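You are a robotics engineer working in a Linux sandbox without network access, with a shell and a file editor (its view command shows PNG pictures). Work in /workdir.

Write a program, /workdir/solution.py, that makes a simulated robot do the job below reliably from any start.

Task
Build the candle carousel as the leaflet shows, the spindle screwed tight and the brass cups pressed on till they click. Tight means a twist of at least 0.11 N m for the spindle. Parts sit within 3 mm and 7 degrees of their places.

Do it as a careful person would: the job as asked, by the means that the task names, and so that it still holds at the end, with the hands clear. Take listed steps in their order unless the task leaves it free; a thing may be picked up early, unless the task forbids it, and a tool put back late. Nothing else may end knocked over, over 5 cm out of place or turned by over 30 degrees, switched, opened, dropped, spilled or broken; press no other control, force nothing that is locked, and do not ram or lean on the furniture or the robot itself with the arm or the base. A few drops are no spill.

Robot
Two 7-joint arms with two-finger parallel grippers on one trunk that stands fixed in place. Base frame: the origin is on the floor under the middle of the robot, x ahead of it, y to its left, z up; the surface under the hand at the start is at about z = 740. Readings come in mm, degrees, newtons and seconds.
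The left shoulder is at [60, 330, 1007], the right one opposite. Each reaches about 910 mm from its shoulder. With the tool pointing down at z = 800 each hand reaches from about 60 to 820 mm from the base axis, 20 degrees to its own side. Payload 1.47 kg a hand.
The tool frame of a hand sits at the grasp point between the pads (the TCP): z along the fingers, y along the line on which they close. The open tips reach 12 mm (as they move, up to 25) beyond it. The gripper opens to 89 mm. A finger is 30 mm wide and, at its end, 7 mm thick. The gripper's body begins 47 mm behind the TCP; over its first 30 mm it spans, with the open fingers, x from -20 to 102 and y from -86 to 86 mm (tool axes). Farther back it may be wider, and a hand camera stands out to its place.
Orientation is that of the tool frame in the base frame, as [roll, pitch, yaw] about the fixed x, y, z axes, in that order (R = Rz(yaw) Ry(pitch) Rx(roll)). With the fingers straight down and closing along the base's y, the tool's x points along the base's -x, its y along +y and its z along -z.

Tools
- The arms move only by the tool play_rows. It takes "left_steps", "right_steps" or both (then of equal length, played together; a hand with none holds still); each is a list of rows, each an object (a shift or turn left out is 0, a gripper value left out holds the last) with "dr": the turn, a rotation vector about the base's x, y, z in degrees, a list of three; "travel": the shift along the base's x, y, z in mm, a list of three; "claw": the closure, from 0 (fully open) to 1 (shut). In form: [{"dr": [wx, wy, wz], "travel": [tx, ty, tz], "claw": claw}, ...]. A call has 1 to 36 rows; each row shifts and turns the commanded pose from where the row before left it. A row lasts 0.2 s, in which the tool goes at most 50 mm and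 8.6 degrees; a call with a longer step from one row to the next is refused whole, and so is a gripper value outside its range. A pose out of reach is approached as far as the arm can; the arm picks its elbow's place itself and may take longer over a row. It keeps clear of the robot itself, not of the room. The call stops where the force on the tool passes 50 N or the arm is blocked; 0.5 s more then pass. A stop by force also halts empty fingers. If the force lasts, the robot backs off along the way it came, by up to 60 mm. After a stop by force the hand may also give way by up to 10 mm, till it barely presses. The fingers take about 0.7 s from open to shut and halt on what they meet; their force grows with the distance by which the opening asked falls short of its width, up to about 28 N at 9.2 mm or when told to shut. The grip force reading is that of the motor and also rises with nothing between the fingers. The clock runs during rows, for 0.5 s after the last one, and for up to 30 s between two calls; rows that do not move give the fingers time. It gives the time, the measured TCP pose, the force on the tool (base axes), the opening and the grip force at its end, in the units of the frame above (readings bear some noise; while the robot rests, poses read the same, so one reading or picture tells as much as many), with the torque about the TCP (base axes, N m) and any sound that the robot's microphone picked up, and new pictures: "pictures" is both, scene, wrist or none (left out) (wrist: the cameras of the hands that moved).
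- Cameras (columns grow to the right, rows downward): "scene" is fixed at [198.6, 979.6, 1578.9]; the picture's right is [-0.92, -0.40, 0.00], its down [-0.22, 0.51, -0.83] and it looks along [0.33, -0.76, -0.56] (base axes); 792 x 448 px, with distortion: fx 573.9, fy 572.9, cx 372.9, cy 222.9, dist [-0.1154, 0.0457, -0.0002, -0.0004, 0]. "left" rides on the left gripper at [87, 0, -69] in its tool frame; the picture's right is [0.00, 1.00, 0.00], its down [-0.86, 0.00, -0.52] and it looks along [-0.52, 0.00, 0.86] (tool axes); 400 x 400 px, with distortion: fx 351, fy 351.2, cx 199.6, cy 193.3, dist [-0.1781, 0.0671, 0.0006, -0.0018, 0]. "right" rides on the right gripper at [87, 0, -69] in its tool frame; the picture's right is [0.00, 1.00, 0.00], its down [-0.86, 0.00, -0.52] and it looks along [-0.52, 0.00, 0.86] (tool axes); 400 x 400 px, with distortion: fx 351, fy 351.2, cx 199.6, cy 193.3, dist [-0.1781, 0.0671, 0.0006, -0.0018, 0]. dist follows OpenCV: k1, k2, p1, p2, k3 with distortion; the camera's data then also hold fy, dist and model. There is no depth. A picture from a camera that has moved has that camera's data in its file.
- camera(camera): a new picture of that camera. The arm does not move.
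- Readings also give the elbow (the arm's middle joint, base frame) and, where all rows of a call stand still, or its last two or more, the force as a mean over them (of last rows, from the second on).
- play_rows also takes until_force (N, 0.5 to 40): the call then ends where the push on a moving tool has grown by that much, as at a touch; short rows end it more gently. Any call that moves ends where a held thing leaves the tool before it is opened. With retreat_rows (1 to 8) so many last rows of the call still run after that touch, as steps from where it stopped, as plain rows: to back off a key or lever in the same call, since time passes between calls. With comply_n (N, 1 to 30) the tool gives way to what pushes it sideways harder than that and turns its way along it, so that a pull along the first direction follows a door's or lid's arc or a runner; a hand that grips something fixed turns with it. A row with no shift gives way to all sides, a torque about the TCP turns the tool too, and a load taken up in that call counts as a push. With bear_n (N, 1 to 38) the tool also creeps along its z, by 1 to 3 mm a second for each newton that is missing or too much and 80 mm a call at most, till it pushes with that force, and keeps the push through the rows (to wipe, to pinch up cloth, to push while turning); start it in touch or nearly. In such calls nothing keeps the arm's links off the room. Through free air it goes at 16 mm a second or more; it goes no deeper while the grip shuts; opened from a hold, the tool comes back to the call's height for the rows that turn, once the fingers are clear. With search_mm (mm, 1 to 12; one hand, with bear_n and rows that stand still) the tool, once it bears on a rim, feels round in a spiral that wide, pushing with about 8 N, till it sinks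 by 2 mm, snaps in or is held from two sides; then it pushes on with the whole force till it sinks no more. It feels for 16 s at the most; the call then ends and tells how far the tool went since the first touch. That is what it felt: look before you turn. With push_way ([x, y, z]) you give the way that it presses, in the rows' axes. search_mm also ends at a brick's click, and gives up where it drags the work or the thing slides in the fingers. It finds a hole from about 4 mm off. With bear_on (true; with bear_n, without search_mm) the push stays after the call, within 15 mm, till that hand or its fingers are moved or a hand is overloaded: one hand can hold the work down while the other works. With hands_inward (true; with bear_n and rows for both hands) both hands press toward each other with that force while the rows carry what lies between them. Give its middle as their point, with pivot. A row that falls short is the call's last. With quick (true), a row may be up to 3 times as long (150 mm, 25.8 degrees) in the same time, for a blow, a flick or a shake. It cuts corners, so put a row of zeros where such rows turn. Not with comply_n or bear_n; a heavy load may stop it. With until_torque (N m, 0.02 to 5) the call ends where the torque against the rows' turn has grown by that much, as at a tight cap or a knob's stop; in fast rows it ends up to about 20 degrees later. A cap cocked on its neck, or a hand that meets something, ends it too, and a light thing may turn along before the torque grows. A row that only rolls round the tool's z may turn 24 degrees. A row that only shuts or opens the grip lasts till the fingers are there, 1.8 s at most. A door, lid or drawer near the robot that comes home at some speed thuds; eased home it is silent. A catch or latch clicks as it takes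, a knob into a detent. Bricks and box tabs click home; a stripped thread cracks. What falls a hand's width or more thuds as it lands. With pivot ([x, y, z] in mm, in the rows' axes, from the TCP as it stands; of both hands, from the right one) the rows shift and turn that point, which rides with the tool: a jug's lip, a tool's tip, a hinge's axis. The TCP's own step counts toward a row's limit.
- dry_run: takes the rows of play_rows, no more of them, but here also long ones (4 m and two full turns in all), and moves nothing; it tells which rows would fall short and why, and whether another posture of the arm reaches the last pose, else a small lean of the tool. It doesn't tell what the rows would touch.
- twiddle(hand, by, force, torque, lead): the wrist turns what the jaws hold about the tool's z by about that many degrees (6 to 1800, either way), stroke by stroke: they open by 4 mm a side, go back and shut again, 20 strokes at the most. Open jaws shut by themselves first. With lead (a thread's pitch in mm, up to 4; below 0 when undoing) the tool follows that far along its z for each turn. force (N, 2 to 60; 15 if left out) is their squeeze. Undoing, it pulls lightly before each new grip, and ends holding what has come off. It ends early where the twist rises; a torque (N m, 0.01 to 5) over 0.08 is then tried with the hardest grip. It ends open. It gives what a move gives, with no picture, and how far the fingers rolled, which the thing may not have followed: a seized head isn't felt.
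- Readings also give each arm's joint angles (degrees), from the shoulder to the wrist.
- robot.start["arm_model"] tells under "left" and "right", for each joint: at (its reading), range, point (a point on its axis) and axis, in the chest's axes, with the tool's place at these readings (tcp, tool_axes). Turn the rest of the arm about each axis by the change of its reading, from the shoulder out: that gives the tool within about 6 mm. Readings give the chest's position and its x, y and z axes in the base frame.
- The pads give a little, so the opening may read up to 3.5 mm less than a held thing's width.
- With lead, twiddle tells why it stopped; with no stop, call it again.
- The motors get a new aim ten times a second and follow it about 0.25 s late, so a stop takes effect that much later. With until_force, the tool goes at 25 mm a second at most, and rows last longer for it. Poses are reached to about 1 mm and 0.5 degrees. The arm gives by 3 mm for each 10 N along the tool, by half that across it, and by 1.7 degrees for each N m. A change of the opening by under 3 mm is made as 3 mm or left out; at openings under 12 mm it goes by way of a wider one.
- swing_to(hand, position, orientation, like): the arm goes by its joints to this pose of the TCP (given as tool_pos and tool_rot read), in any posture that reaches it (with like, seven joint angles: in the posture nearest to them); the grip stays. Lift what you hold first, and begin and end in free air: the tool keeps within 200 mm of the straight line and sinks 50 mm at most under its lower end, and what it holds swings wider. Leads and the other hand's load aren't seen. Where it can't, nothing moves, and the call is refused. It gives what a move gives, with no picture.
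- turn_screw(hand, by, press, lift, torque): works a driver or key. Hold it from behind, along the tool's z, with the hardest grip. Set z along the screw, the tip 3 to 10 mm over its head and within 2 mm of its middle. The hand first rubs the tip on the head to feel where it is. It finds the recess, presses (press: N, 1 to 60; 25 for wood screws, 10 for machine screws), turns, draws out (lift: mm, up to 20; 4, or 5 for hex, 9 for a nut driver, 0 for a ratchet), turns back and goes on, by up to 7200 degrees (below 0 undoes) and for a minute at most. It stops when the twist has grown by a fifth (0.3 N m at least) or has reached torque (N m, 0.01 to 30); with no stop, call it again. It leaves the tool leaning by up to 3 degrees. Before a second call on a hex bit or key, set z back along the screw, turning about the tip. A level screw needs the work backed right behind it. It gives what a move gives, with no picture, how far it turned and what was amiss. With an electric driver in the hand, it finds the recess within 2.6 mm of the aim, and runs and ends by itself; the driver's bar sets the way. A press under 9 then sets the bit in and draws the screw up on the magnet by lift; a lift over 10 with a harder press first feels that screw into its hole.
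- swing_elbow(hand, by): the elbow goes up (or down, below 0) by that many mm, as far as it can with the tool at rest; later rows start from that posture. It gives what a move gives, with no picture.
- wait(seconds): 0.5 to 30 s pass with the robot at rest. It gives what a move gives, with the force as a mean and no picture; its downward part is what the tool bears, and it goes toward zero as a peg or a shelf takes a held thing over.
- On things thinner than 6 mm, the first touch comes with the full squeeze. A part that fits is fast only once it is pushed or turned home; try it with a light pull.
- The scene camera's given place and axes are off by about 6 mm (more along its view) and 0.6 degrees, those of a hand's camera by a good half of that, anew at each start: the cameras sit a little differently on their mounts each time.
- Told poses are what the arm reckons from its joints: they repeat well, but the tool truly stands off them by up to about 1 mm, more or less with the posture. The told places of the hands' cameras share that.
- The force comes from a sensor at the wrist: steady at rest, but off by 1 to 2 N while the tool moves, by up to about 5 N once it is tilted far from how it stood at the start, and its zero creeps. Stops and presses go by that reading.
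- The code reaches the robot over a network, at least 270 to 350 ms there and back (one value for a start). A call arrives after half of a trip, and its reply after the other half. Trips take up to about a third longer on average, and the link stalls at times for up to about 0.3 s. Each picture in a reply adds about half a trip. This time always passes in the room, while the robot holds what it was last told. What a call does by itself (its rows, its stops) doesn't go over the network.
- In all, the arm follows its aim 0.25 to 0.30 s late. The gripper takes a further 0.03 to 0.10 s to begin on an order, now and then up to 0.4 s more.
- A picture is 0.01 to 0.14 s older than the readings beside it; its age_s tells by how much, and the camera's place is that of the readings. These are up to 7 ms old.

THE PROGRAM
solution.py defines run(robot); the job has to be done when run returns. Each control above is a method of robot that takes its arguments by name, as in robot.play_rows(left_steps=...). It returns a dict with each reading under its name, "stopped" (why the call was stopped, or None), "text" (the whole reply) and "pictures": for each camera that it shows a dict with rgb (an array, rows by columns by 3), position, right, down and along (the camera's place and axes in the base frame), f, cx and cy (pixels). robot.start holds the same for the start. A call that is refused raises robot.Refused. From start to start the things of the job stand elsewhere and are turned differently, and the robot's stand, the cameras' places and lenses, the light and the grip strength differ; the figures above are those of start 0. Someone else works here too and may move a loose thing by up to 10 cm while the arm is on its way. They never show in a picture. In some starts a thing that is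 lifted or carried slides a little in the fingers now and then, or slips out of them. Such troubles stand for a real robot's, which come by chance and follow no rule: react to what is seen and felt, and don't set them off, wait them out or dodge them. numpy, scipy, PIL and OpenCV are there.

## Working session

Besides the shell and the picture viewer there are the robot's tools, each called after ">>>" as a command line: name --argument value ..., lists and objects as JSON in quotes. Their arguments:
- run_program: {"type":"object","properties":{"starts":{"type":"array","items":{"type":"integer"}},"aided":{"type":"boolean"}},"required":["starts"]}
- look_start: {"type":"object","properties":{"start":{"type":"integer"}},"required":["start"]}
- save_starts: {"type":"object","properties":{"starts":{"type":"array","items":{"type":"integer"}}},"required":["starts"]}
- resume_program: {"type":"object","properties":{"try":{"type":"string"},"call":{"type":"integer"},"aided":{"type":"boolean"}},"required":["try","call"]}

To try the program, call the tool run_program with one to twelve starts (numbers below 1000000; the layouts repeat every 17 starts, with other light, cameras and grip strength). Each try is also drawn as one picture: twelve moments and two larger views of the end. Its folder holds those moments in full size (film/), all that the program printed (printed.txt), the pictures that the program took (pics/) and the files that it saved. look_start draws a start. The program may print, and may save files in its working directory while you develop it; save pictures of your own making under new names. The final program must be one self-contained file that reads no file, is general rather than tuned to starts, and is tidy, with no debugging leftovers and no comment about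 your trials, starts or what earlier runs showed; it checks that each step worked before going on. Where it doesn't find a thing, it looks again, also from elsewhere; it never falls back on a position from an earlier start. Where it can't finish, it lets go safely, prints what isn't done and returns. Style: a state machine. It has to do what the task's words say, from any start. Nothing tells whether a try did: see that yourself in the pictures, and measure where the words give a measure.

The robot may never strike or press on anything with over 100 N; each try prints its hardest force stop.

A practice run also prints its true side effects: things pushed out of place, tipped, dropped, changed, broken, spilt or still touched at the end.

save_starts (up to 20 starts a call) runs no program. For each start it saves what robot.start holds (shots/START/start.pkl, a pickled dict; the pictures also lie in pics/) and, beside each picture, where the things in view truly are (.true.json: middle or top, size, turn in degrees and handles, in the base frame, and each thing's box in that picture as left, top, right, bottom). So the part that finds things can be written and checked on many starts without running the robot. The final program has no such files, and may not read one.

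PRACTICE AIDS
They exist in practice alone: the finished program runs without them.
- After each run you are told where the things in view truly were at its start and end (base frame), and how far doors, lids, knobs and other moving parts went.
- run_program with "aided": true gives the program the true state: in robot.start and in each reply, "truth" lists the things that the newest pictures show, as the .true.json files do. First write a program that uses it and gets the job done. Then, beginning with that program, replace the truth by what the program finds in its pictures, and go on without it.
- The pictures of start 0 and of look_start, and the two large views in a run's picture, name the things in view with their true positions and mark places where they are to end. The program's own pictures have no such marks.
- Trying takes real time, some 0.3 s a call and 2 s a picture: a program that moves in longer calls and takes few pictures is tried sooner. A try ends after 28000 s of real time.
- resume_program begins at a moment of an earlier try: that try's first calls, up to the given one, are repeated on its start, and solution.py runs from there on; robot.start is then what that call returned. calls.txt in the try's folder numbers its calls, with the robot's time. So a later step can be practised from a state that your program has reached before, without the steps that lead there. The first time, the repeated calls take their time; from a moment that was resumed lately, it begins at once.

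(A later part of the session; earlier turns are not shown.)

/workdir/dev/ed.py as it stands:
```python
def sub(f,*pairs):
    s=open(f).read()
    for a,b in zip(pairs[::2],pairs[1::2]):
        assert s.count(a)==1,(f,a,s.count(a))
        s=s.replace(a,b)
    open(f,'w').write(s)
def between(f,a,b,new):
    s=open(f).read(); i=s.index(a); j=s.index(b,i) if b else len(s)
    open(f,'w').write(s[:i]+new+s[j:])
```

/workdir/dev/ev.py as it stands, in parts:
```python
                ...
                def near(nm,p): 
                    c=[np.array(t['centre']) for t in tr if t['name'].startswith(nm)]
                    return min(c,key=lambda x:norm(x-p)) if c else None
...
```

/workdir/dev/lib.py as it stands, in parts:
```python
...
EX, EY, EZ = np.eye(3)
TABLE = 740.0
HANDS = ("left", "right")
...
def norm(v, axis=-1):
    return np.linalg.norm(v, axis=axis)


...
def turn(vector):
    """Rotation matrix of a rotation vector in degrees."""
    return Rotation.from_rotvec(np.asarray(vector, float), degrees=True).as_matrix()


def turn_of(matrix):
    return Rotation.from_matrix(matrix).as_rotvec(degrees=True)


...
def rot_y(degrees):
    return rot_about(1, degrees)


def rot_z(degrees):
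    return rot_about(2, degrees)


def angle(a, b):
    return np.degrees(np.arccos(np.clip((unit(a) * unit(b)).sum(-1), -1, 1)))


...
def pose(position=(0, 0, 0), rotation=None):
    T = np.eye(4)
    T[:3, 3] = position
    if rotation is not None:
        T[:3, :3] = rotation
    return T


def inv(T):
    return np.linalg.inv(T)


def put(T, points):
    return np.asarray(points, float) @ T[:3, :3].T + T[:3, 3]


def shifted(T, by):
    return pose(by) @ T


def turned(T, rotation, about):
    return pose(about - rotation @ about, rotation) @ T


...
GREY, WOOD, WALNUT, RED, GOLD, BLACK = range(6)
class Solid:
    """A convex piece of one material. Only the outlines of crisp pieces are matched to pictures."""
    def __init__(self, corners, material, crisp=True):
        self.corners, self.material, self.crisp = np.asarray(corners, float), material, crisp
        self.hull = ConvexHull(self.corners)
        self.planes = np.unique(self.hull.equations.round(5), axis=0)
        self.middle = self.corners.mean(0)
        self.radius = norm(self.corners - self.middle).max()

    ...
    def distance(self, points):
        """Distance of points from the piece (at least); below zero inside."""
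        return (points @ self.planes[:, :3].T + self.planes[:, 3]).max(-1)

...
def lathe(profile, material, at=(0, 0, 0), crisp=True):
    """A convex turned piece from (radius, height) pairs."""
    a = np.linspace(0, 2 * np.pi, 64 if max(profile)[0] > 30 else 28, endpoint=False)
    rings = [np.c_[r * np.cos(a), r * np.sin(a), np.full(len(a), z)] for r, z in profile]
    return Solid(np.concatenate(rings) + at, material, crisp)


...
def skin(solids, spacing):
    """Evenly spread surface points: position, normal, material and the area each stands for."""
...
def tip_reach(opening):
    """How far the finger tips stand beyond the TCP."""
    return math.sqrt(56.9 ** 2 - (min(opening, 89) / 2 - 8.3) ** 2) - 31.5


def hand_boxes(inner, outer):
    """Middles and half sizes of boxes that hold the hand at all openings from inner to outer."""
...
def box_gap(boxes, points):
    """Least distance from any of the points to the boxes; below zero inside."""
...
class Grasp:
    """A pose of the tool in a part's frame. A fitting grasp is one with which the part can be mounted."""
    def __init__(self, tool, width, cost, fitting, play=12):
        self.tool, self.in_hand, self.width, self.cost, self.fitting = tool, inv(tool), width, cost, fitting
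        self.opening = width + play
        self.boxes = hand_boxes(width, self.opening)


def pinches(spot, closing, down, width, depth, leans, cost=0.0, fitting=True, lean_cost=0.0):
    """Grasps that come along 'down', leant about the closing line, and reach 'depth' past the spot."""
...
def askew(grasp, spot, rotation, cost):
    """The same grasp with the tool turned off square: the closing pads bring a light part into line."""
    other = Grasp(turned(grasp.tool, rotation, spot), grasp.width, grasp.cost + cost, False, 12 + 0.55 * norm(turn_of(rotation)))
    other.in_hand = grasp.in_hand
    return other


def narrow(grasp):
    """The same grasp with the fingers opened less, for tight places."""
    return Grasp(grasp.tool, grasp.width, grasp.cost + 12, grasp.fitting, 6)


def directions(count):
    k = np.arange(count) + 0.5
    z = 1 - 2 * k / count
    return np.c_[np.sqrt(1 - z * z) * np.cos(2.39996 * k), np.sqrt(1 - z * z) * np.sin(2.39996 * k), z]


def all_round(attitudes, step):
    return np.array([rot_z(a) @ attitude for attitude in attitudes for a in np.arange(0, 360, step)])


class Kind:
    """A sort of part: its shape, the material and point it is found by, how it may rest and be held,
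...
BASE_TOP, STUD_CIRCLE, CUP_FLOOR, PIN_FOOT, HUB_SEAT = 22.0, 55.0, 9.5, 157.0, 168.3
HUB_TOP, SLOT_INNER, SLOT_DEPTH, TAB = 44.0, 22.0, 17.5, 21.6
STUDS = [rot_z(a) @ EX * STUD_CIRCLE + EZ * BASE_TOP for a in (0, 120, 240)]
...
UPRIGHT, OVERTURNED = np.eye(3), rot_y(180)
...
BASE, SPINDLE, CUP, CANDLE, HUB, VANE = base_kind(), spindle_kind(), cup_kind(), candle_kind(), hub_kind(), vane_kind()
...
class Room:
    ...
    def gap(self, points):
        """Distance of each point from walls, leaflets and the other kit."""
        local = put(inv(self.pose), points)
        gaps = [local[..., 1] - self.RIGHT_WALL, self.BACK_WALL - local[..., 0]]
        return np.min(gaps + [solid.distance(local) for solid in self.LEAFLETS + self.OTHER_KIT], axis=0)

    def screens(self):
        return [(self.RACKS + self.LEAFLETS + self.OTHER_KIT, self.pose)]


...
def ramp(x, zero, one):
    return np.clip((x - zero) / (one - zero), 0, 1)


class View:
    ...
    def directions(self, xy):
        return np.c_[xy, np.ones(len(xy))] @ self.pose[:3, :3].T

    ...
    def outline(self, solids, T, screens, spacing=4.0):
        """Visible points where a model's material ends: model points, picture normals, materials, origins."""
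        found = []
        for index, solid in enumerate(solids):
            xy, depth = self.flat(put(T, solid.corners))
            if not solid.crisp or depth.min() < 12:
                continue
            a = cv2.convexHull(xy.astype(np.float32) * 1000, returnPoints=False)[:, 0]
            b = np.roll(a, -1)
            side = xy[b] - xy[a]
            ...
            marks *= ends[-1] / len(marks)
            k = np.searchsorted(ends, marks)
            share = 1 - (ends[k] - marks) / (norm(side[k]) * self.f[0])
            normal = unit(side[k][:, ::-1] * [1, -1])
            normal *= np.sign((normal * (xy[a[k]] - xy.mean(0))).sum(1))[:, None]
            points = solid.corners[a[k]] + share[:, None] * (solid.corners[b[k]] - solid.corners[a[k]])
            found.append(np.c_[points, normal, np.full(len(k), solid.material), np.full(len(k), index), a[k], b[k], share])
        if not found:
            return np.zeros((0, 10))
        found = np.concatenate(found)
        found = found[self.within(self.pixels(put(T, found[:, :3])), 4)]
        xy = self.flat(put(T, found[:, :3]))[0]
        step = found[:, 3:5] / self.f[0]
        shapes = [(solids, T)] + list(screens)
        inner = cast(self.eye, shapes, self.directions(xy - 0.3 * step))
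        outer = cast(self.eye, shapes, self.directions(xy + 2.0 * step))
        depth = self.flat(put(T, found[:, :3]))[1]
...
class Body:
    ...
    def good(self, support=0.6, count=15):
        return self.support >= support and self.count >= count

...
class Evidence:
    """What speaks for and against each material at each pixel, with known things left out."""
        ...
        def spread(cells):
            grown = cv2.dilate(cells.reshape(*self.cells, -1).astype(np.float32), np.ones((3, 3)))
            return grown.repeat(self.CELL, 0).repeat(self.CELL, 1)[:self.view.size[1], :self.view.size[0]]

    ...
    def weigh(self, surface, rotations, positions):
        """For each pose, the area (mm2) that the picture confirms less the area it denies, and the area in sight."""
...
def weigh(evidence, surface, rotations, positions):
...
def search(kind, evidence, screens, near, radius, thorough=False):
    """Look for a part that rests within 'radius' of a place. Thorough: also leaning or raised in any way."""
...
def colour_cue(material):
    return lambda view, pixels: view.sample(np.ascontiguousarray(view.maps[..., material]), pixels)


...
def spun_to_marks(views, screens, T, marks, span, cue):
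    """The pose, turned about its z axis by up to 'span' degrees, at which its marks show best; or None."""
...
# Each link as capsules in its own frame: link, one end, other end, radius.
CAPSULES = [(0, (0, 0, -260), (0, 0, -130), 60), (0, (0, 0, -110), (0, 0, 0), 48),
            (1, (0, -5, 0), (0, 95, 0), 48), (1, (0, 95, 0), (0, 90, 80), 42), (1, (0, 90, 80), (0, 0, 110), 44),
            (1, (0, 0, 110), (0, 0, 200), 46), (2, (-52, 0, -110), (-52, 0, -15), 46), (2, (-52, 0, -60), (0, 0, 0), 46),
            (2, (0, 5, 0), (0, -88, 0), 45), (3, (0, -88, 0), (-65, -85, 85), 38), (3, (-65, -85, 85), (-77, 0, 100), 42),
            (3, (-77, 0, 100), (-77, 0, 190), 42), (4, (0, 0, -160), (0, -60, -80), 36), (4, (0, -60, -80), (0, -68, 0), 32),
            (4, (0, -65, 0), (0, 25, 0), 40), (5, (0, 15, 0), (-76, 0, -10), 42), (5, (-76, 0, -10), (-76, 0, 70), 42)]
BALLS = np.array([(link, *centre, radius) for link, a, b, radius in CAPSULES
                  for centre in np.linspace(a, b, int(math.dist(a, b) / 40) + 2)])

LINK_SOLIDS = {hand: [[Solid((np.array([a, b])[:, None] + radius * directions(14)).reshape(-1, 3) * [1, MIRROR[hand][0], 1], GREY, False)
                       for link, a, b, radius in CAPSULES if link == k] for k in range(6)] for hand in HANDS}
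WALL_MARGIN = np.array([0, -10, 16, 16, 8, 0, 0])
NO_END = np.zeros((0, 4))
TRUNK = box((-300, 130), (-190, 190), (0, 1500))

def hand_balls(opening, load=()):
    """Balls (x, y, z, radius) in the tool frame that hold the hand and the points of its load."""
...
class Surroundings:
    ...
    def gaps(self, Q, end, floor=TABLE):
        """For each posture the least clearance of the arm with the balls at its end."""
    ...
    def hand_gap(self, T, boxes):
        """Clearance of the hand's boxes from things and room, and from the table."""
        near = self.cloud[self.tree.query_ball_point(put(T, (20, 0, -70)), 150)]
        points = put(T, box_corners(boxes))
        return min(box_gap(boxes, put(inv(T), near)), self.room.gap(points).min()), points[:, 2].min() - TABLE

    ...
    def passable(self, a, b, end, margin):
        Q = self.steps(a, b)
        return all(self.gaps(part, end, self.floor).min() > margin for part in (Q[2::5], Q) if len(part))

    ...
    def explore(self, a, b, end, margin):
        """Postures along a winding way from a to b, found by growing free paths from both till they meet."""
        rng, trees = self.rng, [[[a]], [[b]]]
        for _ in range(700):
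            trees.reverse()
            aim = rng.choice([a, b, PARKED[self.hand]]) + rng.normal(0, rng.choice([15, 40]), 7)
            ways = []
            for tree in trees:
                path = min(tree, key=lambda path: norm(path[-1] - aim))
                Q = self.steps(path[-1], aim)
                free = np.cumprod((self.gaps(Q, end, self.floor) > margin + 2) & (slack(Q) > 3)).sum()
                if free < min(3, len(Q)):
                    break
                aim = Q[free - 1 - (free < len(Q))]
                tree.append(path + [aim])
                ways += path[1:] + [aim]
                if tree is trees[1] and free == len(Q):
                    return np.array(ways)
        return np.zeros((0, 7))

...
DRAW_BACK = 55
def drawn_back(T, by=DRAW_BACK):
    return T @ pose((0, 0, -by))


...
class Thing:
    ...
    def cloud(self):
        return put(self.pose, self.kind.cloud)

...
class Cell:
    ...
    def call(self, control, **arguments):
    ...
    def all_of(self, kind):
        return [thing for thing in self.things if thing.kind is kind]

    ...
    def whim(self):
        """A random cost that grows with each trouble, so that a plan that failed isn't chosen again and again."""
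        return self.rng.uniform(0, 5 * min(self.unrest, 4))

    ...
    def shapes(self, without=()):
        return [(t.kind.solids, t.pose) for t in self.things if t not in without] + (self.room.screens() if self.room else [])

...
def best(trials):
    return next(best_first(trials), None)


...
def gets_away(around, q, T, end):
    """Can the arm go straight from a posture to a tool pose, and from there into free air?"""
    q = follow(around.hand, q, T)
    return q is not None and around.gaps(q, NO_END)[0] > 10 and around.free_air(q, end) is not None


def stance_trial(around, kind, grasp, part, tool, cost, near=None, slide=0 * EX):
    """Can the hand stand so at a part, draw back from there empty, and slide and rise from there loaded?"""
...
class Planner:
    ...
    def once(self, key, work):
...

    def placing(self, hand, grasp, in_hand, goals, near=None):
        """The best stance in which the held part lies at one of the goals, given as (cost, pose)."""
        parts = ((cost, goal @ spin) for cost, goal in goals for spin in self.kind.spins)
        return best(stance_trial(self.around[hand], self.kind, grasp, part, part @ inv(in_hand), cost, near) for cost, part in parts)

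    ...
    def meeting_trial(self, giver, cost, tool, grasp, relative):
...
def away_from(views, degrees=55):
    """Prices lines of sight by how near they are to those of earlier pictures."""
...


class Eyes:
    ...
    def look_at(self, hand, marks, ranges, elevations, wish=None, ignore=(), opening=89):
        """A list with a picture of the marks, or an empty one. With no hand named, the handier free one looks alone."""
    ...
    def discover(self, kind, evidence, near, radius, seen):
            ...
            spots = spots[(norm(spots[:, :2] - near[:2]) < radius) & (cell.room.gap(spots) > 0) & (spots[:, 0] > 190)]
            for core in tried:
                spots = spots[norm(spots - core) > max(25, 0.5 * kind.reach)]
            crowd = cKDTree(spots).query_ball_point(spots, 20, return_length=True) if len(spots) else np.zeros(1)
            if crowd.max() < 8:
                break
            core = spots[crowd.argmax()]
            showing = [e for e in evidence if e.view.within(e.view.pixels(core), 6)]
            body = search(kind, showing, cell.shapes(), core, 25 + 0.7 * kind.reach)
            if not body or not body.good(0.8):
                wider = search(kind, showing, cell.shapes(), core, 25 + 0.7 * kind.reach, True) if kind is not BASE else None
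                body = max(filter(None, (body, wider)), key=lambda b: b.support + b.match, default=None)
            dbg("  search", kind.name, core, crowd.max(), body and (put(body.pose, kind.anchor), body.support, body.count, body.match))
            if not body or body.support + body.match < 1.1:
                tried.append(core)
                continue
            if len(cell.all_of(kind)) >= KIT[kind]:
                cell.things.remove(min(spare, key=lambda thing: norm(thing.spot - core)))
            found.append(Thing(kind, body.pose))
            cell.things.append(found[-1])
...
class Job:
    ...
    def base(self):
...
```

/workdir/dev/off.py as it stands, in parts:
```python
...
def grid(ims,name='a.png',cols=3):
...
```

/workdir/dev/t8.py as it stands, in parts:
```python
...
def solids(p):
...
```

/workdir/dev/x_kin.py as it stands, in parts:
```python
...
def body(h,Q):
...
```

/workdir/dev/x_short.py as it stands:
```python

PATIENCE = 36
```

View /workdir/view/a.png

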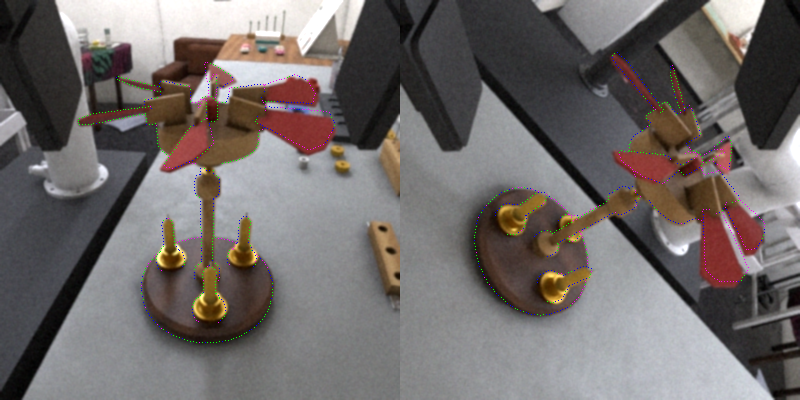

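```bash
cd /workdir/dev; for f in m0_head m1a_solid m1b_parts m2_view m2b_fit m3_arm m4_cell m5_plan m5b_eyes; do awk -v f=$f 'length>120 && !/dbg\(/ {print f":"FNR":"$0}' $f.py; done
```

```text
m0_head:44:    R[..., axis, axis], R[..., i, i], R[..., j, j], R[..., j, i], R[..., i, j] = 1, np.cos(a), np.cos(a), np.sin(a), -np.sin(a)
m1a_solid:58:        in_sight = (sizes >= 1) | (angle(sights, ahead @ T[:3, :3]) < widest + np.degrees(np.arcsin(np.minimum(sizes, 1))))
m1b_parts:38:             ((-61, -28), (-20, 20), (-124, -80)), ((69, 116), (-19, 19), (-104, -61)), ((35, 90), (-9, 9), (-130, -88))]
m1b_parts:109:    other = Grasp(turned(grasp.tool, rotation, spot), grasp.width, grasp.cost + cost, False, 12 + 0.55 * norm(turn_of(rotation)))
m1b_parts:133:    def __init__(self, name, solids, key, anchor, rests, grasps, depth, foot=(0, 0, 0), turned_part=True, grain=4.0, twin=None):
m1b_parts:143:        self.grasps = [g for g in grasps if box_gap(hand_boxes(g.opening - 11, g.opening), put(inv(g.tool), self.cloud)) > 0]
m1b_parts:168:              lathe([(6.9, 125.5), (12.8, 130), (12.8, 146), (6.8, 151)], WOOD), lathe([(6.8, 151), (6.8, PIN_FOOT)], WOOD),
m1b_parts:185:    return Kind("cup", solids, GOLD, (0, 0, 10), [UPRIGHT, OVERTURNED, *all_round([rot_y(116), rot_y(90)], 20)], grasps, 5.5, grain=3)
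m1b_parts:198:    return Kind("candle", solids, GOLD, (0, 0, 35), rests, grasps, 24 - CUP_FLOOR, grain=3, twin=pose(EZ * 62, OVERTURNED))
m1b_parts:218:    for side, (x, depth, cost) in itertools.product((1, -1), ((72, 6, 0), (72, 0, 3), (60, 3, 4), (80, 2, 4), (80, -6, 8))):
m1b_parts:229:        for grasp in pinches(np.array(spot), closing, down, width, depth, leans, cost, False, 0.3 if depth < 3 else 0.04):
m1b_parts:231:            grasps += [grasp, narrow(grasp)] + [askew(grasp, np.array(spot), tilt, 0.5 * norm(turn_of(tilt))) for tilt in tilts]
m2_view:49:        maps[..., GOLD] = np.maximum(maps[..., GOLD], tinted * ramp(hue, 66, 74) * ramp(hue, 125, 110) * ramp(g, 1.0, 1.3))
m2_view:79:        ideal = cv2.undistortPoints(((np.reshape(pixels, (-1, 2)) - self.centre) / self.f)[:, None], np.eye(3), self.dist)
m2_view:118:            found.append(np.c_[points, normal, np.full(len(k), solid.material), np.full(len(k), index), a[k], b[k], share])
m2b_fit:15:        self.solids, self.pose, self.spread, self.only, self.feet = solids, T.copy(), np.array(spread, float), only, feet
m2b_fit:49:            hiding = list(screens) + [(b.solids, shifted(b.pose, drift[:3])) for b in bodies if b is not body and not b.only]
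m2b_fit:59:            row[:, 6 * i:6 * i + 6] = np.c_[slope @ body.axes, np.radians(np.cross(points - put(T, body.pivot), slope)) @ body.axes]
m2b_fit:77:                rows[-1][0, 6 * i:6 * i + 6] = 0.5 * np.r_[EZ, np.radians(np.cross(foot - put(body.pose, body.pivot), EZ))]
m2b_fit:116:        self.taken |= spread((number >= 0)[:, None] & ((material[:, None] == range(6)) | np.isin(material, (GREY, BLACK))[:, None])) > 0
m2b_fit:157:        noise = rng.normal(0, scale, (160, 6)) * np.repeat([4.0, min(12, 500 / kind.reach)], 3) * (np.arange(160) > 0)[:, None]
m2b_fit:248:                score = weigh([item], kind.skin[::2], *poses)[0] - 1e6 * (norm(anchors[..., :2] - near[:2]).ravel() > radius)
m3_arm:12:            (1, (0, 0, 110), (0, 0, 200), 46), (2, (-52, 0, -110), (-52, 0, -15), 46), (2, (-52, 0, -60), (0, 0, 0), 46),
m3_arm:13:            (2, (0, 5, 0), (0, -88, 0), 45), (3, (0, -88, 0), (-65, -85, 85), 38), (3, (-65, -85, 85), (-77, 0, 100), 42),
m3_arm:14:            (3, (-77, 0, 100), (-77, 0, 190), 42), (4, (0, 0, -160), (0, -60, -80), 36), (4, (0, -60, -80), (0, -68, 0), 32),
m3_arm:19:LINK_SOLIDS = {hand: [[Solid((np.array([a, b])[:, None] + radius * directions(14)).reshape(-1, 3) * [1, MIRROR[hand][0], 1], GREY, False)
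m3_arm:76:    q1, q2, q3 = np.degrees([np.arctan2(U[:, 1, 2], U[:, 0, 2]), np.arccos(U[:, 2, 2].clip(-1, 1)), np.arctan2(U[:, 2, 1], -U[:, 2, 0])])
m3_arm:91:    return 0.04 * near_limits + 0.008 * odd + backward + 0.06 * abs(Q[..., 2]) + 0.03 * abs(Q[..., 4]) + 0.1 * np.maximum(0, Q[..., 1])
m3_arm:141:        pairs = [(link == 6, centres[:, forearm], radii[forearm] - 10), (link >= 4, centres[:, link < 2], radii[link < 2] - 10),
m3_arm:188:        nodes = a + rng.uniform(0, 1, (700, 1)) * (b - a) + rng.normal(0, 1, (700, 7)) * rng.choice([8, 18, 40], (700, 1))
m3_arm:232:                if (i, j) not in checked and not self.passable(nodes[i], nodes[j], end, margin if min(i, j) < 2 else wanted):
m4_cell:114:        return [(t.kind.solids, t.pose) for t in self.things if t not in without] + (self.room.screens() if self.room else [])
m4_cell:196:            stop = self.call("swing_to", hand=hand, position=T[:3, 3].tolist(), orientation=orientation, like=q.tolist())["stopped"]
m5_plan:54:    for T in [drawn_back(tool, d) for d in (0, 18, 36, DRAW_BACK)] + [shifted(tool, slide + EZ * h) for h in (3, 20, 45)]:
m5_plan:85:        return best(stance_trial(self.around[hand], self.kind, grasp, part, part @ inv(in_hand), cost, near) for cost, part in parts)
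m5_plan:107:        room = np.minimum(cKDTree(self.around[hand].cloud[:, :2]).query(grid[:, :2])[0], self.cell.room.gap(grid + EZ * 20))
m5_plan:119:            parts = [(cost, pose(spot + spin @ origin, spin @ attitude)) for cost, spot in spots for spin in rot_z(np.arange(0, 360, 30))]
m5_plan:120:            stance = best(stance_trial(self.around[hand], self.kind, grasp, part, part @ inv(in_hand), cost) for cost, part in parts)
m5_plan:138:        return -min((solid.distance(put(inv(T), points)).min() for solids, T in shapes for solid in solids), default=np.inf)
m5_plan:146:        for slide in [0 * EX] + [rot_z(a) @ EX * -length for length in (15, 30, 50, 70) for a in sorted(range(-150, 181, 30), key=abs)]:
m5_plan:154:        for step in stance_trial(self.around[hand], self.kind, grasp, part, part @ grasp.tool, grasp.cost + penalty, None, slide):
m5_plan:159:            onward = self.once(("onward", hand, grasp.in_hand.tobytes(), grasp.opening), lambda: self.onward(hand, grasp))
m5_plan:178:            offers.append((0.01 * max(0, 50 - room) ** 2 + 0.25 * max(0, reach - 600, 350 - reach) + 5 * blocked + self.cell.whim(), shift))
m5_plan:194:        bite = ((abs(local[:, 0]) < 13) & (local[:, 2] < tip_reach(width) - 2) & (abs(local[:, 1]) < width / 2 + 1)).sum()
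m5_plan:220:                    if around.hand_gap(drawn_back(T), grasp.boxes)[0] > 2 and gets_away(around, q, drawn_back(T), hand_balls(grasp.opening)):
m5_plan:250:                gaps = beside.gaps(back, empty, taking.floor), taking.gaps(p, empty, taking.floor), giving.gaps(away, empty, giving.floor)
m5_plan:272:                trials.append(self.meeting_trial(giver, cost + 0.3 * price + 0.04 * (height + abs(spot[1])) + 0.08 * sum(lean), tool, grasp, relative))
m5_plan:295:    choices = itertools.product(enumerate(ranges), enumerate(elevations), range(0, 360, 20), (0, 60, -60, 120, -120, 180))
m5b_eyes:41:            if len(failed) < 5 and all(other.hand != stance.hand or abs(other.q - stance.q)[:6].max() > 25 for other in failed):
m5b_eyes:63:        surface, evidence = np.r_[skin(solids[:2], 14), skin(solids[2:], 8) * ([1] * 7 + [3])], [Evidence(v, []) for v in views]
m5b_eyes:82:                views += self.look_at(hand, [x, y, TABLE], (420, 380), (66, 56, 46), lambda sight: 0.3 * angle(sight, wanted))
m5b_eyes:96:                for view in self.look_at(hand, base.spot, (distance, distance + 40), elevations, away_from(own, 65), [base], 45):
m5b_eyes:135:        marks = [stud + ring for stud in STUDS] + [put(inv(base.pose) @ t.pose, ring * [9, 9, 0] + t.kind.anchor) for t in brass]
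m5b_eyes:136:        T = spun_to_marks(views, self.cell.shapes(brass + [base]), base.pose, np.concatenate(marks), 175, colour_cue(GOLD))
m5b_eyes:155:        marks = np.concatenate([put(slot, [(x, 0, SLOT_DEPTH - TAB - 1.2) for x in (2, 6, 10, 14, 18)]) for slot in empty])
m5b_eyes:199:            spare = [thing for thing in cell.all_of(kind) if thing.loose and thing not in seen + found and kind is not BASE]
m5b_eyes:213:                wider = search(kind, showing, cell.shapes(), core, 25 + 0.7 * kind.reach, True) if kind is not BASE else None
```

```bash
cd /workdir/dev; cp lib.py lib_old.py; mkdir -p bak7; cp m*.py bak7/; cat > e.py <<'E'
from ed import *
def lines(f, new):
    s=open(f+'.py').read().split('\n')
    for key in sorted(new, key=lambda k: -(k if isinstance(k,int) else k[0])):
        a,b=(key,key) if isinstance(key,int) else key
        ind=' '*(len(s[a-1])-len(s[a-1].lstrip()))
        s[a-1:b]=[(ind+l if l else l) for l in new[key].split('\n')]
    open(f+'.py','w').write('\n'.join(s))
lines('m0_head',{44:'''R[..., axis, axis] = 1
R[..., i, i], R[..., j, j], R[..., j, i], R[..., i, j] = np.cos(a), np.cos(a), np.sin(a), -np.sin(a)'''})
lines('m1a_solid',{58:'''spans = np.degrees(np.arcsin(np.minimum(sizes, 1)))
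in_sight = (sizes >= 1) | (angle(sights, ahead @ T[:3, :3]) < widest + spans)'''})
lines('m1b_parts',{
38:'''((-61, -28), (-20, 20), (-124, -80)), ((69, 116), (-19, 19), (-104, -61)),
((35, 90), (-9, 9), (-130, -88))]''',
109:'''play = 12 + 0.55 * norm(turn_of(rotation))
other = Grasp(turned(grasp.tool, rotation, spot), grasp.width, grasp.cost + cost, False, play)''',
133:'''def __init__(self, name, solids, key, anchor, rests, grasps, depth, foot=(0, 0, 0), turned_part=True, grain=4.0,
             twin=None):''',
143:'''self.grasps = [grasp for grasp in grasps
               if box_gap(hand_boxes(grasp.opening - 11, grasp.opening), put(inv(grasp.tool), self.cloud)) > 0]''',
168:'''lathe([(6.9, 125.5), (12.8, 130), (12.8, 146), (6.8, 151)], WOOD),
lathe([(6.8, 151), (6.8, PIN_FOOT)], WOOD),''',
185:'''rests = [UPRIGHT, OVERTURNED, *all_round([rot_y(116), rot_y(90)], 20)]
return Kind("cup", solids, GOLD, (0, 0, 10), rests, grasps, 5.5, grain=3)''',
198:'''twin = pose(EZ * 62, OVERTURNED)
return Kind("candle", solids, GOLD, (0, 0, 35), rests, grasps, 24 - CUP_FLOOR, grain=3, twin=twin)''',
218:'''by_faces = ((72, 6, 0), (72, 0, 3), (60, 3, 4), (80, 2, 4), (80, -6, 8))
for side, (x, depth, cost) in itertools.product((1, -1), by_faces):''',
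(229,231):'''spot, tilts = np.array(spot), [(turn(np.cross(closing, down) * a), 0.5 * abs(a)) for a in (-20, -10, 10, 20)]
for grasp in pinches(spot, closing, down, width, depth, leans, cost, False, 0.3 if depth < 3 else 0.04):
    grasps += [grasp, narrow(grasp)] + [askew(grasp, spot, *tilt) for tilt in tilts]'''})
lines('m2_view',{
49:'''gleam = tinted * ramp(hue, 66, 74) * ramp(hue, 125, 110) * ramp(g, 1.0, 1.3)
maps[..., GOLD] = np.maximum(maps[..., GOLD], gleam)''',
79:'''bent = (np.reshape(pixels, (-1, 2)) - self.centre) / self.f
ideal = cv2.undistortPoints(bent[:, None], np.eye(3), self.dist)''',
118:'''found.append(np.c_[points, normal, np.full((len(k), 2), [solid.material, index])])'''})
sub('m2_view.py','return np.zeros((0, 10))','return np.zeros((0, 7))','model points, picture normals, materials, origins.','rows of point, picture normal, material and piece.')
lines('m2b_fit',{
15:'''self.solids, self.pose, self.spread = solids, T.copy(), np.array(spread, float)
self.only, self.feet = only, feet''',
49:'''hiding = list(screens) + [(other.solids, shifted(other.pose, drift[:3]))
                          for other in bodies if other is not body and not other.only]''',
59:'''lever = np.radians(np.cross(points - put(T, body.pivot), slope))
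row[:, 6 * i:6 * i + 6] = np.c_[slope @ body.axes, lever @ body.axes]''',
77:'''lever = np.radians(np.cross(foot - put(body.pose, body.pivot), EZ))
rows[-1][0, 6 * i:6 * i + 6] = 0.5 * np.r_[EZ, lever]''',
116:'''explained = (material[:, None] == range(6)) | np.isin(material, (GREY, BLACK))[:, None]
self.taken |= spread((number >= 0)[:, None] & explained) > 0''',
157:'''noise = rng.normal(0, scale, (160, 6)) * np.repeat([4.0, min(12, 500 / kind.reach)], 3)
noise[0] = 0''',
248:'''beyond = norm(anchors[..., :2] - near[:2]).ravel() > radius
score = weigh([item], kind.skin[::2], *poses)[0] - 1e6 * beyond'''})
lines('m3_arm',{
76:'''q1, q2 = np.degrees([np.arctan2(U[:, 1, 2], U[:, 0, 2]), np.arccos(U[:, 2, 2].clip(-1, 1))])
q3 = np.degrees(np.arctan2(U[:, 2, 1], -U[:, 2, 0]))''',
91:'''twisted = 0.06 * abs(Q[..., 2]) + 0.03 * abs(Q[..., 4])
return 0.04 * near_limits + 0.008 * odd + backward + twisted + 0.1 * np.maximum(0, Q[..., 1])''',
141:'''pairs = [(link == 6, centres[:, forearm], radii[forearm] - 10),
         (link >= 4, centres[:, link < 2], radii[link < 2] - 10),''',
188:'''nodes = a + rng.uniform(0, 1, (700, 1)) * (b - a)
nodes += rng.normal(0, 1, (700, 7)) * rng.choice([8, 18, 40], (700, 1))''',
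232:'''least = margin if min(i, j) < 2 else wanted
if (i, j) not in checked and not self.passable(nodes[i], nodes[j], end, least):'''})
between('m3_arm.py','CAPSULES = [','WALL_MARGIN =','''CAPSULES = [(0, (0, 0, -260), (0, 0, -130), 60), (0, (0, 0, -110), (0, 0, 0), 48),
            (1, (0, -5, 0), (0, 95, 0), 48), (1, (0, 95, 0), (0, 90, 80), 42),
            (1, (0, 90, 80), (0, 0, 110), 44), (1, (0, 0, 110), (0, 0, 200), 46),
            (2, (-52, 0, -110), (-52, 0, -15), 46), (2, (-52, 0, -60), (0, 0, 0), 46), (2, (0, 5, 0), (0, -88, 0), 45),
            (3, (0, -88, 0), (-65, -85, 85), 38), (3, (-65, -85, 85), (-77, 0, 100), 42),
            (3, (-77, 0, 100), (-77, 0, 190), 42),
            (4, (0, 0, -160), (0, -60, -80), 36), (4, (0, -60, -80), (0, -68, 0), 32), (4, (0, -65, 0), (0, 25, 0), 40),
            (5, (0, 15, 0), (-76, 0, -10), 42), (5, (-76, 0, -10), (-76, 0, 70), 42)]
BALLS = np.array([(link, *centre, radius) for link, a, b, radius in CAPSULES
                  for centre in np.linspace(a, b, int(math.dist(a, b) / 40) + 2)])
LINK_SOLIDS = {hand: [[Solid(np.r_[a + radius * directions(14), b + radius * directions(14)] * [1, side, 1], GREY, False)
                       for link, a, b, radius in CAPSULES if link == k] for k in range(6)]
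               for hand, side in zip(HANDS, (-1, 1))}
''')
sub('m3_arm.py','''Solid(np.r_[a + radius * directions(14), b + radius * directions(14)] * [1, side, 1], GREY, False)
                       for link, a, b, radius in''','''Solid(np.r_[a + r * directions(14), b + r * directions(14)] * [1, side, 1], GREY, False)
                       for link, a, b, r in''')
lines('m4_cell',{
114:'''shapes = [(thing.kind.solids, thing.pose) for thing in self.things if thing not in without]
return shapes + (self.room.screens() if self.room else [])''',
196:'''stop = self.call("swing_to", hand=hand, position=T[:3, 3].tolist(), orientation=orientation,
                 like=q.tolist())["stopped"]'''})
lines('m5_plan',{
54:'''way_in = [drawn_back(tool, d) for d in (0, 18, 36, DRAW_BACK)]
for T in way_in + [shifted(tool, slide + EZ * h) for h in (3, 20, 45)]:''',
85:'''return self.best_stance(hand, grasp, in_hand, parts, near)''',
107:'''room = cKDTree(self.around[hand].cloud[:, :2]).query(grid[:, :2])[0]
room = np.minimum(room, self.cell.room.gap(grid + EZ * 20))''',
(119,120):'''parts = [(cost, pose(spot + spin @ origin, spin @ attitude))
         for cost, spot in spots for spin in rot_z(np.arange(0, 360, 30))]
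stance = self.best_stance(hand, grasp, in_hand, parts)''',
138:'''gaps = (solid.distance(put(inv(T), points)).min() for solids, T in shapes for solid in solids)
return -min(gaps, default=np.inf)''',
146:'''ways = [rot_z(a) @ -EX for a in sorted(range(-150, 181, 30), key=abs)]
for slide in [0 * EX] + [way * length for length in (15, 30, 50, 70) for way in ways]:''',
154:'''cost = grasp.cost + penalty
for step in stance_trial(self.around[hand], self.kind, grasp, part, part @ grasp.tool, cost, None, slide):''',
159:'''key = "onward", hand, grasp.in_hand.tobytes(), grasp.opening
onward = self.once(key, lambda: self.onward(hand, grasp))''',
178:'''cost = 0.01 * max(0, 50 - room) ** 2 + 0.25 * max(0, reach - 600, 350 - reach) + 5 * blocked
offers.append((cost + self.cell.whim(), shift))''',
194:'''bite = ((abs(local[:, :2]) < (13, width / 2 + 1)).all(1) & (local[:, 2] < tip_reach(width) - 2)).sum()''',
220:'''back, empty = drawn_back(T), hand_balls(grasp.opening)
if around.hand_gap(back, grasp.boxes)[0] > 2 and gets_away(around, q, back, empty):''',
250:'''gaps = [around.gaps(posture, empty, around.floor)
        for around, posture in ((beside, back), (taking, p), (giving, away))]''',
272:'''cost = cost + 0.3 * price + 0.04 * (height + abs(spot[1])) + 0.08 * sum(lean)
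trials.append(self.meeting_trial(giver, cost, tool, grasp, relative))''',
295:'''rolls = (0, 60, -60, 120, -120, 180)
choices = itertools.product(enumerate(ranges), enumerate(elevations), range(0, 360, 20), rolls)'''})
sub('m5_plan.py','''    def placing(self''','''    def best_stance(self, hand, grasp, in_hand, parts, near=None):
        """The best stance in which the held part has one of some poses, given as (cost, pose)."""
        return best(stance_trial(self.around[hand], self.kind, grasp, part, part @ inv(in_hand), cost, near)
                    for cost, part in parts)

    def placing(self''','"""The best stance in which the held part lies at one of the goals, given as (cost, pose)."""','"""The best stance in which the held part lies at one of the goals, spun in any way that it may be."""')
lines('m5b_eyes',{
41:'''unlike = all(other.hand != stance.hand or abs(other.q - stance.q)[:6].max() > 25 for other in failed)
if len(failed) < 5 and unlike:''',
63:'''surface = np.r_[skin(solids[:2], 14), skin(solids[2:], 8) * ([1] * 7 + [3])]
evidence = [Evidence(view, []) for view in views]''',
82:'''views += self.look_at(hand, [x, y, TABLE], (420, 380), (66, 56, 46),
                      lambda sight: 0.3 * angle(sight, wanted))''',
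96:'''ranges = distance, distance + 40
for view in self.look_at(hand, base.spot, ranges, elevations, away_from(own, 65), [base], 45):''',
(135,136):'''marks = [put(inv(base.pose) @ thing.pose, ring * [9, 9, 0] + thing.kind.anchor) for thing in brass]
marks = np.concatenate([stud + ring for stud in STUDS] + marks)
T = spun_to_marks(views, self.cell.shapes(brass + [base]), base.pose, marks, 175, colour_cue(GOLD))''',
155:'''mouth = [(x, 0, SLOT_DEPTH - TAB - 1.2) for x in (2, 6, 10, 14, 18)]
marks = np.concatenate([put(slot, mouth) for slot in empty])''',
199:'''spare = [t for t in cell.all_of(kind) if t.loose and t not in seen + found and kind is not BASE]'''})
sub('m5b_eyes.py','''            body = search(kind, showing, cell.shapes(), core, 25 + 0.7 * kind.reach)
            if not body or not body.good(0.8):
                wider = search(kind, showing, cell.shapes(), core, 25 + 0.7 * kind.reach, True) if kind is not BASE else None
''','''            body = search(kind, showing, cell.shapes(), core, 25 + 0.7 * kind.reach)
            if kind is not BASE and (not body or not body.good(0.8)):
                wider = search(kind, showing, cell.shapes(), core, 25 + 0.7 * kind.reach, thorough=True)
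''')
E
python3 e.py; ./build.sh - x_short.py; for f in m*.py; do awk -v f=$f 'length>120 && !/dbg\(/ {print f":"FNR":"$0}' $f; done | cut -c1-170
```

```text
2640 lines
m6_job.py:50:                     if not any(t.host is host and norm(t.offset[:3, 3] - offset[:3, 3]) < 12 for t in self.mounted(kind))]
m6_job.py:59:        costs = sum(0.004 * np.maximum(0, norm(grid[:, :2] - shoulder[:2]) - 560) ** 2 for shoulder in SHOULDER.values())
m6_job.py:61:        for cloud, wanted in [(t.cloud, 230 if t.kind is VANE else 140) for t in cell.things if t is not base] + [(cell.room.cloud, 120)]:
m6_job.py:80:            views += self.eyes.look_at("left", [640, elsewhere.pop(0), TABLE], (430,), (56, 48), lambda sight: abs(heading(sight)))
m6_job.py:142:        self.views = self.eyes.look_round(marks_of(self.thing), (230, 280) if kind.reach < 80 else (290, 250), [self.thing])
m6_job.py:177:        if not body.good() or body.match < 0.4 or norm(put(part, thing.kind.anchor) - thing.spot) > 5 or apart(part, stance.part)[1] > 15:
m6_job.py:181:        thing.in_hand = grasp.in_hand if not np.allclose(grasp.in_hand @ grasp.tool, np.eye(4)) else inv(cell.tool(hand)) @ part
m6_job.py:219:            if norm(foot[:2]) < 4 and abs(foot[2]) < kind.depth - 2 and apart(like(kind, thing.pose, seat), seat)[1] < 10:
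m6_job.py:234:        views = [cell.look(giver)] + self.eyes.look_at(taker, marks_of(thing), (240, 290), STEEP + (20, 5), wish, [thing])
m6_job.py:278:        stance = thing.grasp.fitting and planner.placing(hand, thing.grasp, thing.in_hand, planner.goals, cell.joints(hand))
m6_job.py:286:        above = follow(hand, stance.q, shifted(stance.tool, EZ * (thing.kind.depth + HOVER + 22 * (thing.kind is VANE))))
m6_job.py:315:            miss, twist = put(hover @ thing.in_hand, thing.kind.foot) - put(thing.pose, thing.kind.foot), apart(hover, cell.tool(hand))[1]
m6_job.py:398:        stance = min(filter(None, (planner.placing(h, grasp, grasp.in_hand, planner.goals, middle) for h in HANDS)), key=lambda s: s.cost)
```

```bash
cd /workdir/dev; cat build.sh; wc -l m*.py x_*.py
```

```text
#!/bin/bash
# build.sh [final | resume-state-file] [extra.py]
cd /workdir/dev
python3 - "$@" <<'P'
import sys,re
parts=['m0_head','m1a_solid','m1b_parts','m2_view','m2b_fit','m3_arm','m4_cell','m5_plan','m5b_eyes','m6_job']
src='\n\n\n'.join(open(p+'.py').read().strip('\n') for p in parts)+'\n'
dev=src+'\n\n'+open('x_dev.py').read()
open('lib.py','w').write(dev+'\nOFFLINE = True\n')
a=sys.argv[1:]
if a and a[0]=='final': out=re.sub(r'(?m)^ *dbg(_state)?\(.*\n','',src)
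else:
    out=dev
    if a and a[0]!='-': out+='\nRESUME = %r\n'%a[0]
    if len(a)>1: out+=open(a[1]).read()
compile(out,'solution','exec')
open('../solution.py','w').write(out)
print(len(out.split('\n')),'lines')
P
   105 m0_head.py
    65 m1a_solid.py
   276 m1b_parts.py
   159 m2_view.py
   302 m2b_fit.py
   257 m3_arm.py
   228 m4_cell.py
   314 m5_plan.py
   321 m5b_eyes.py
   507 m6_job.py
    43 x_base.py
    89 x_dev.py
    19 x_drop.py
    24 x_drop2.py
    53 x_kin.py
    48 x_plan.py
     2 x_short.py
  2812 total
```

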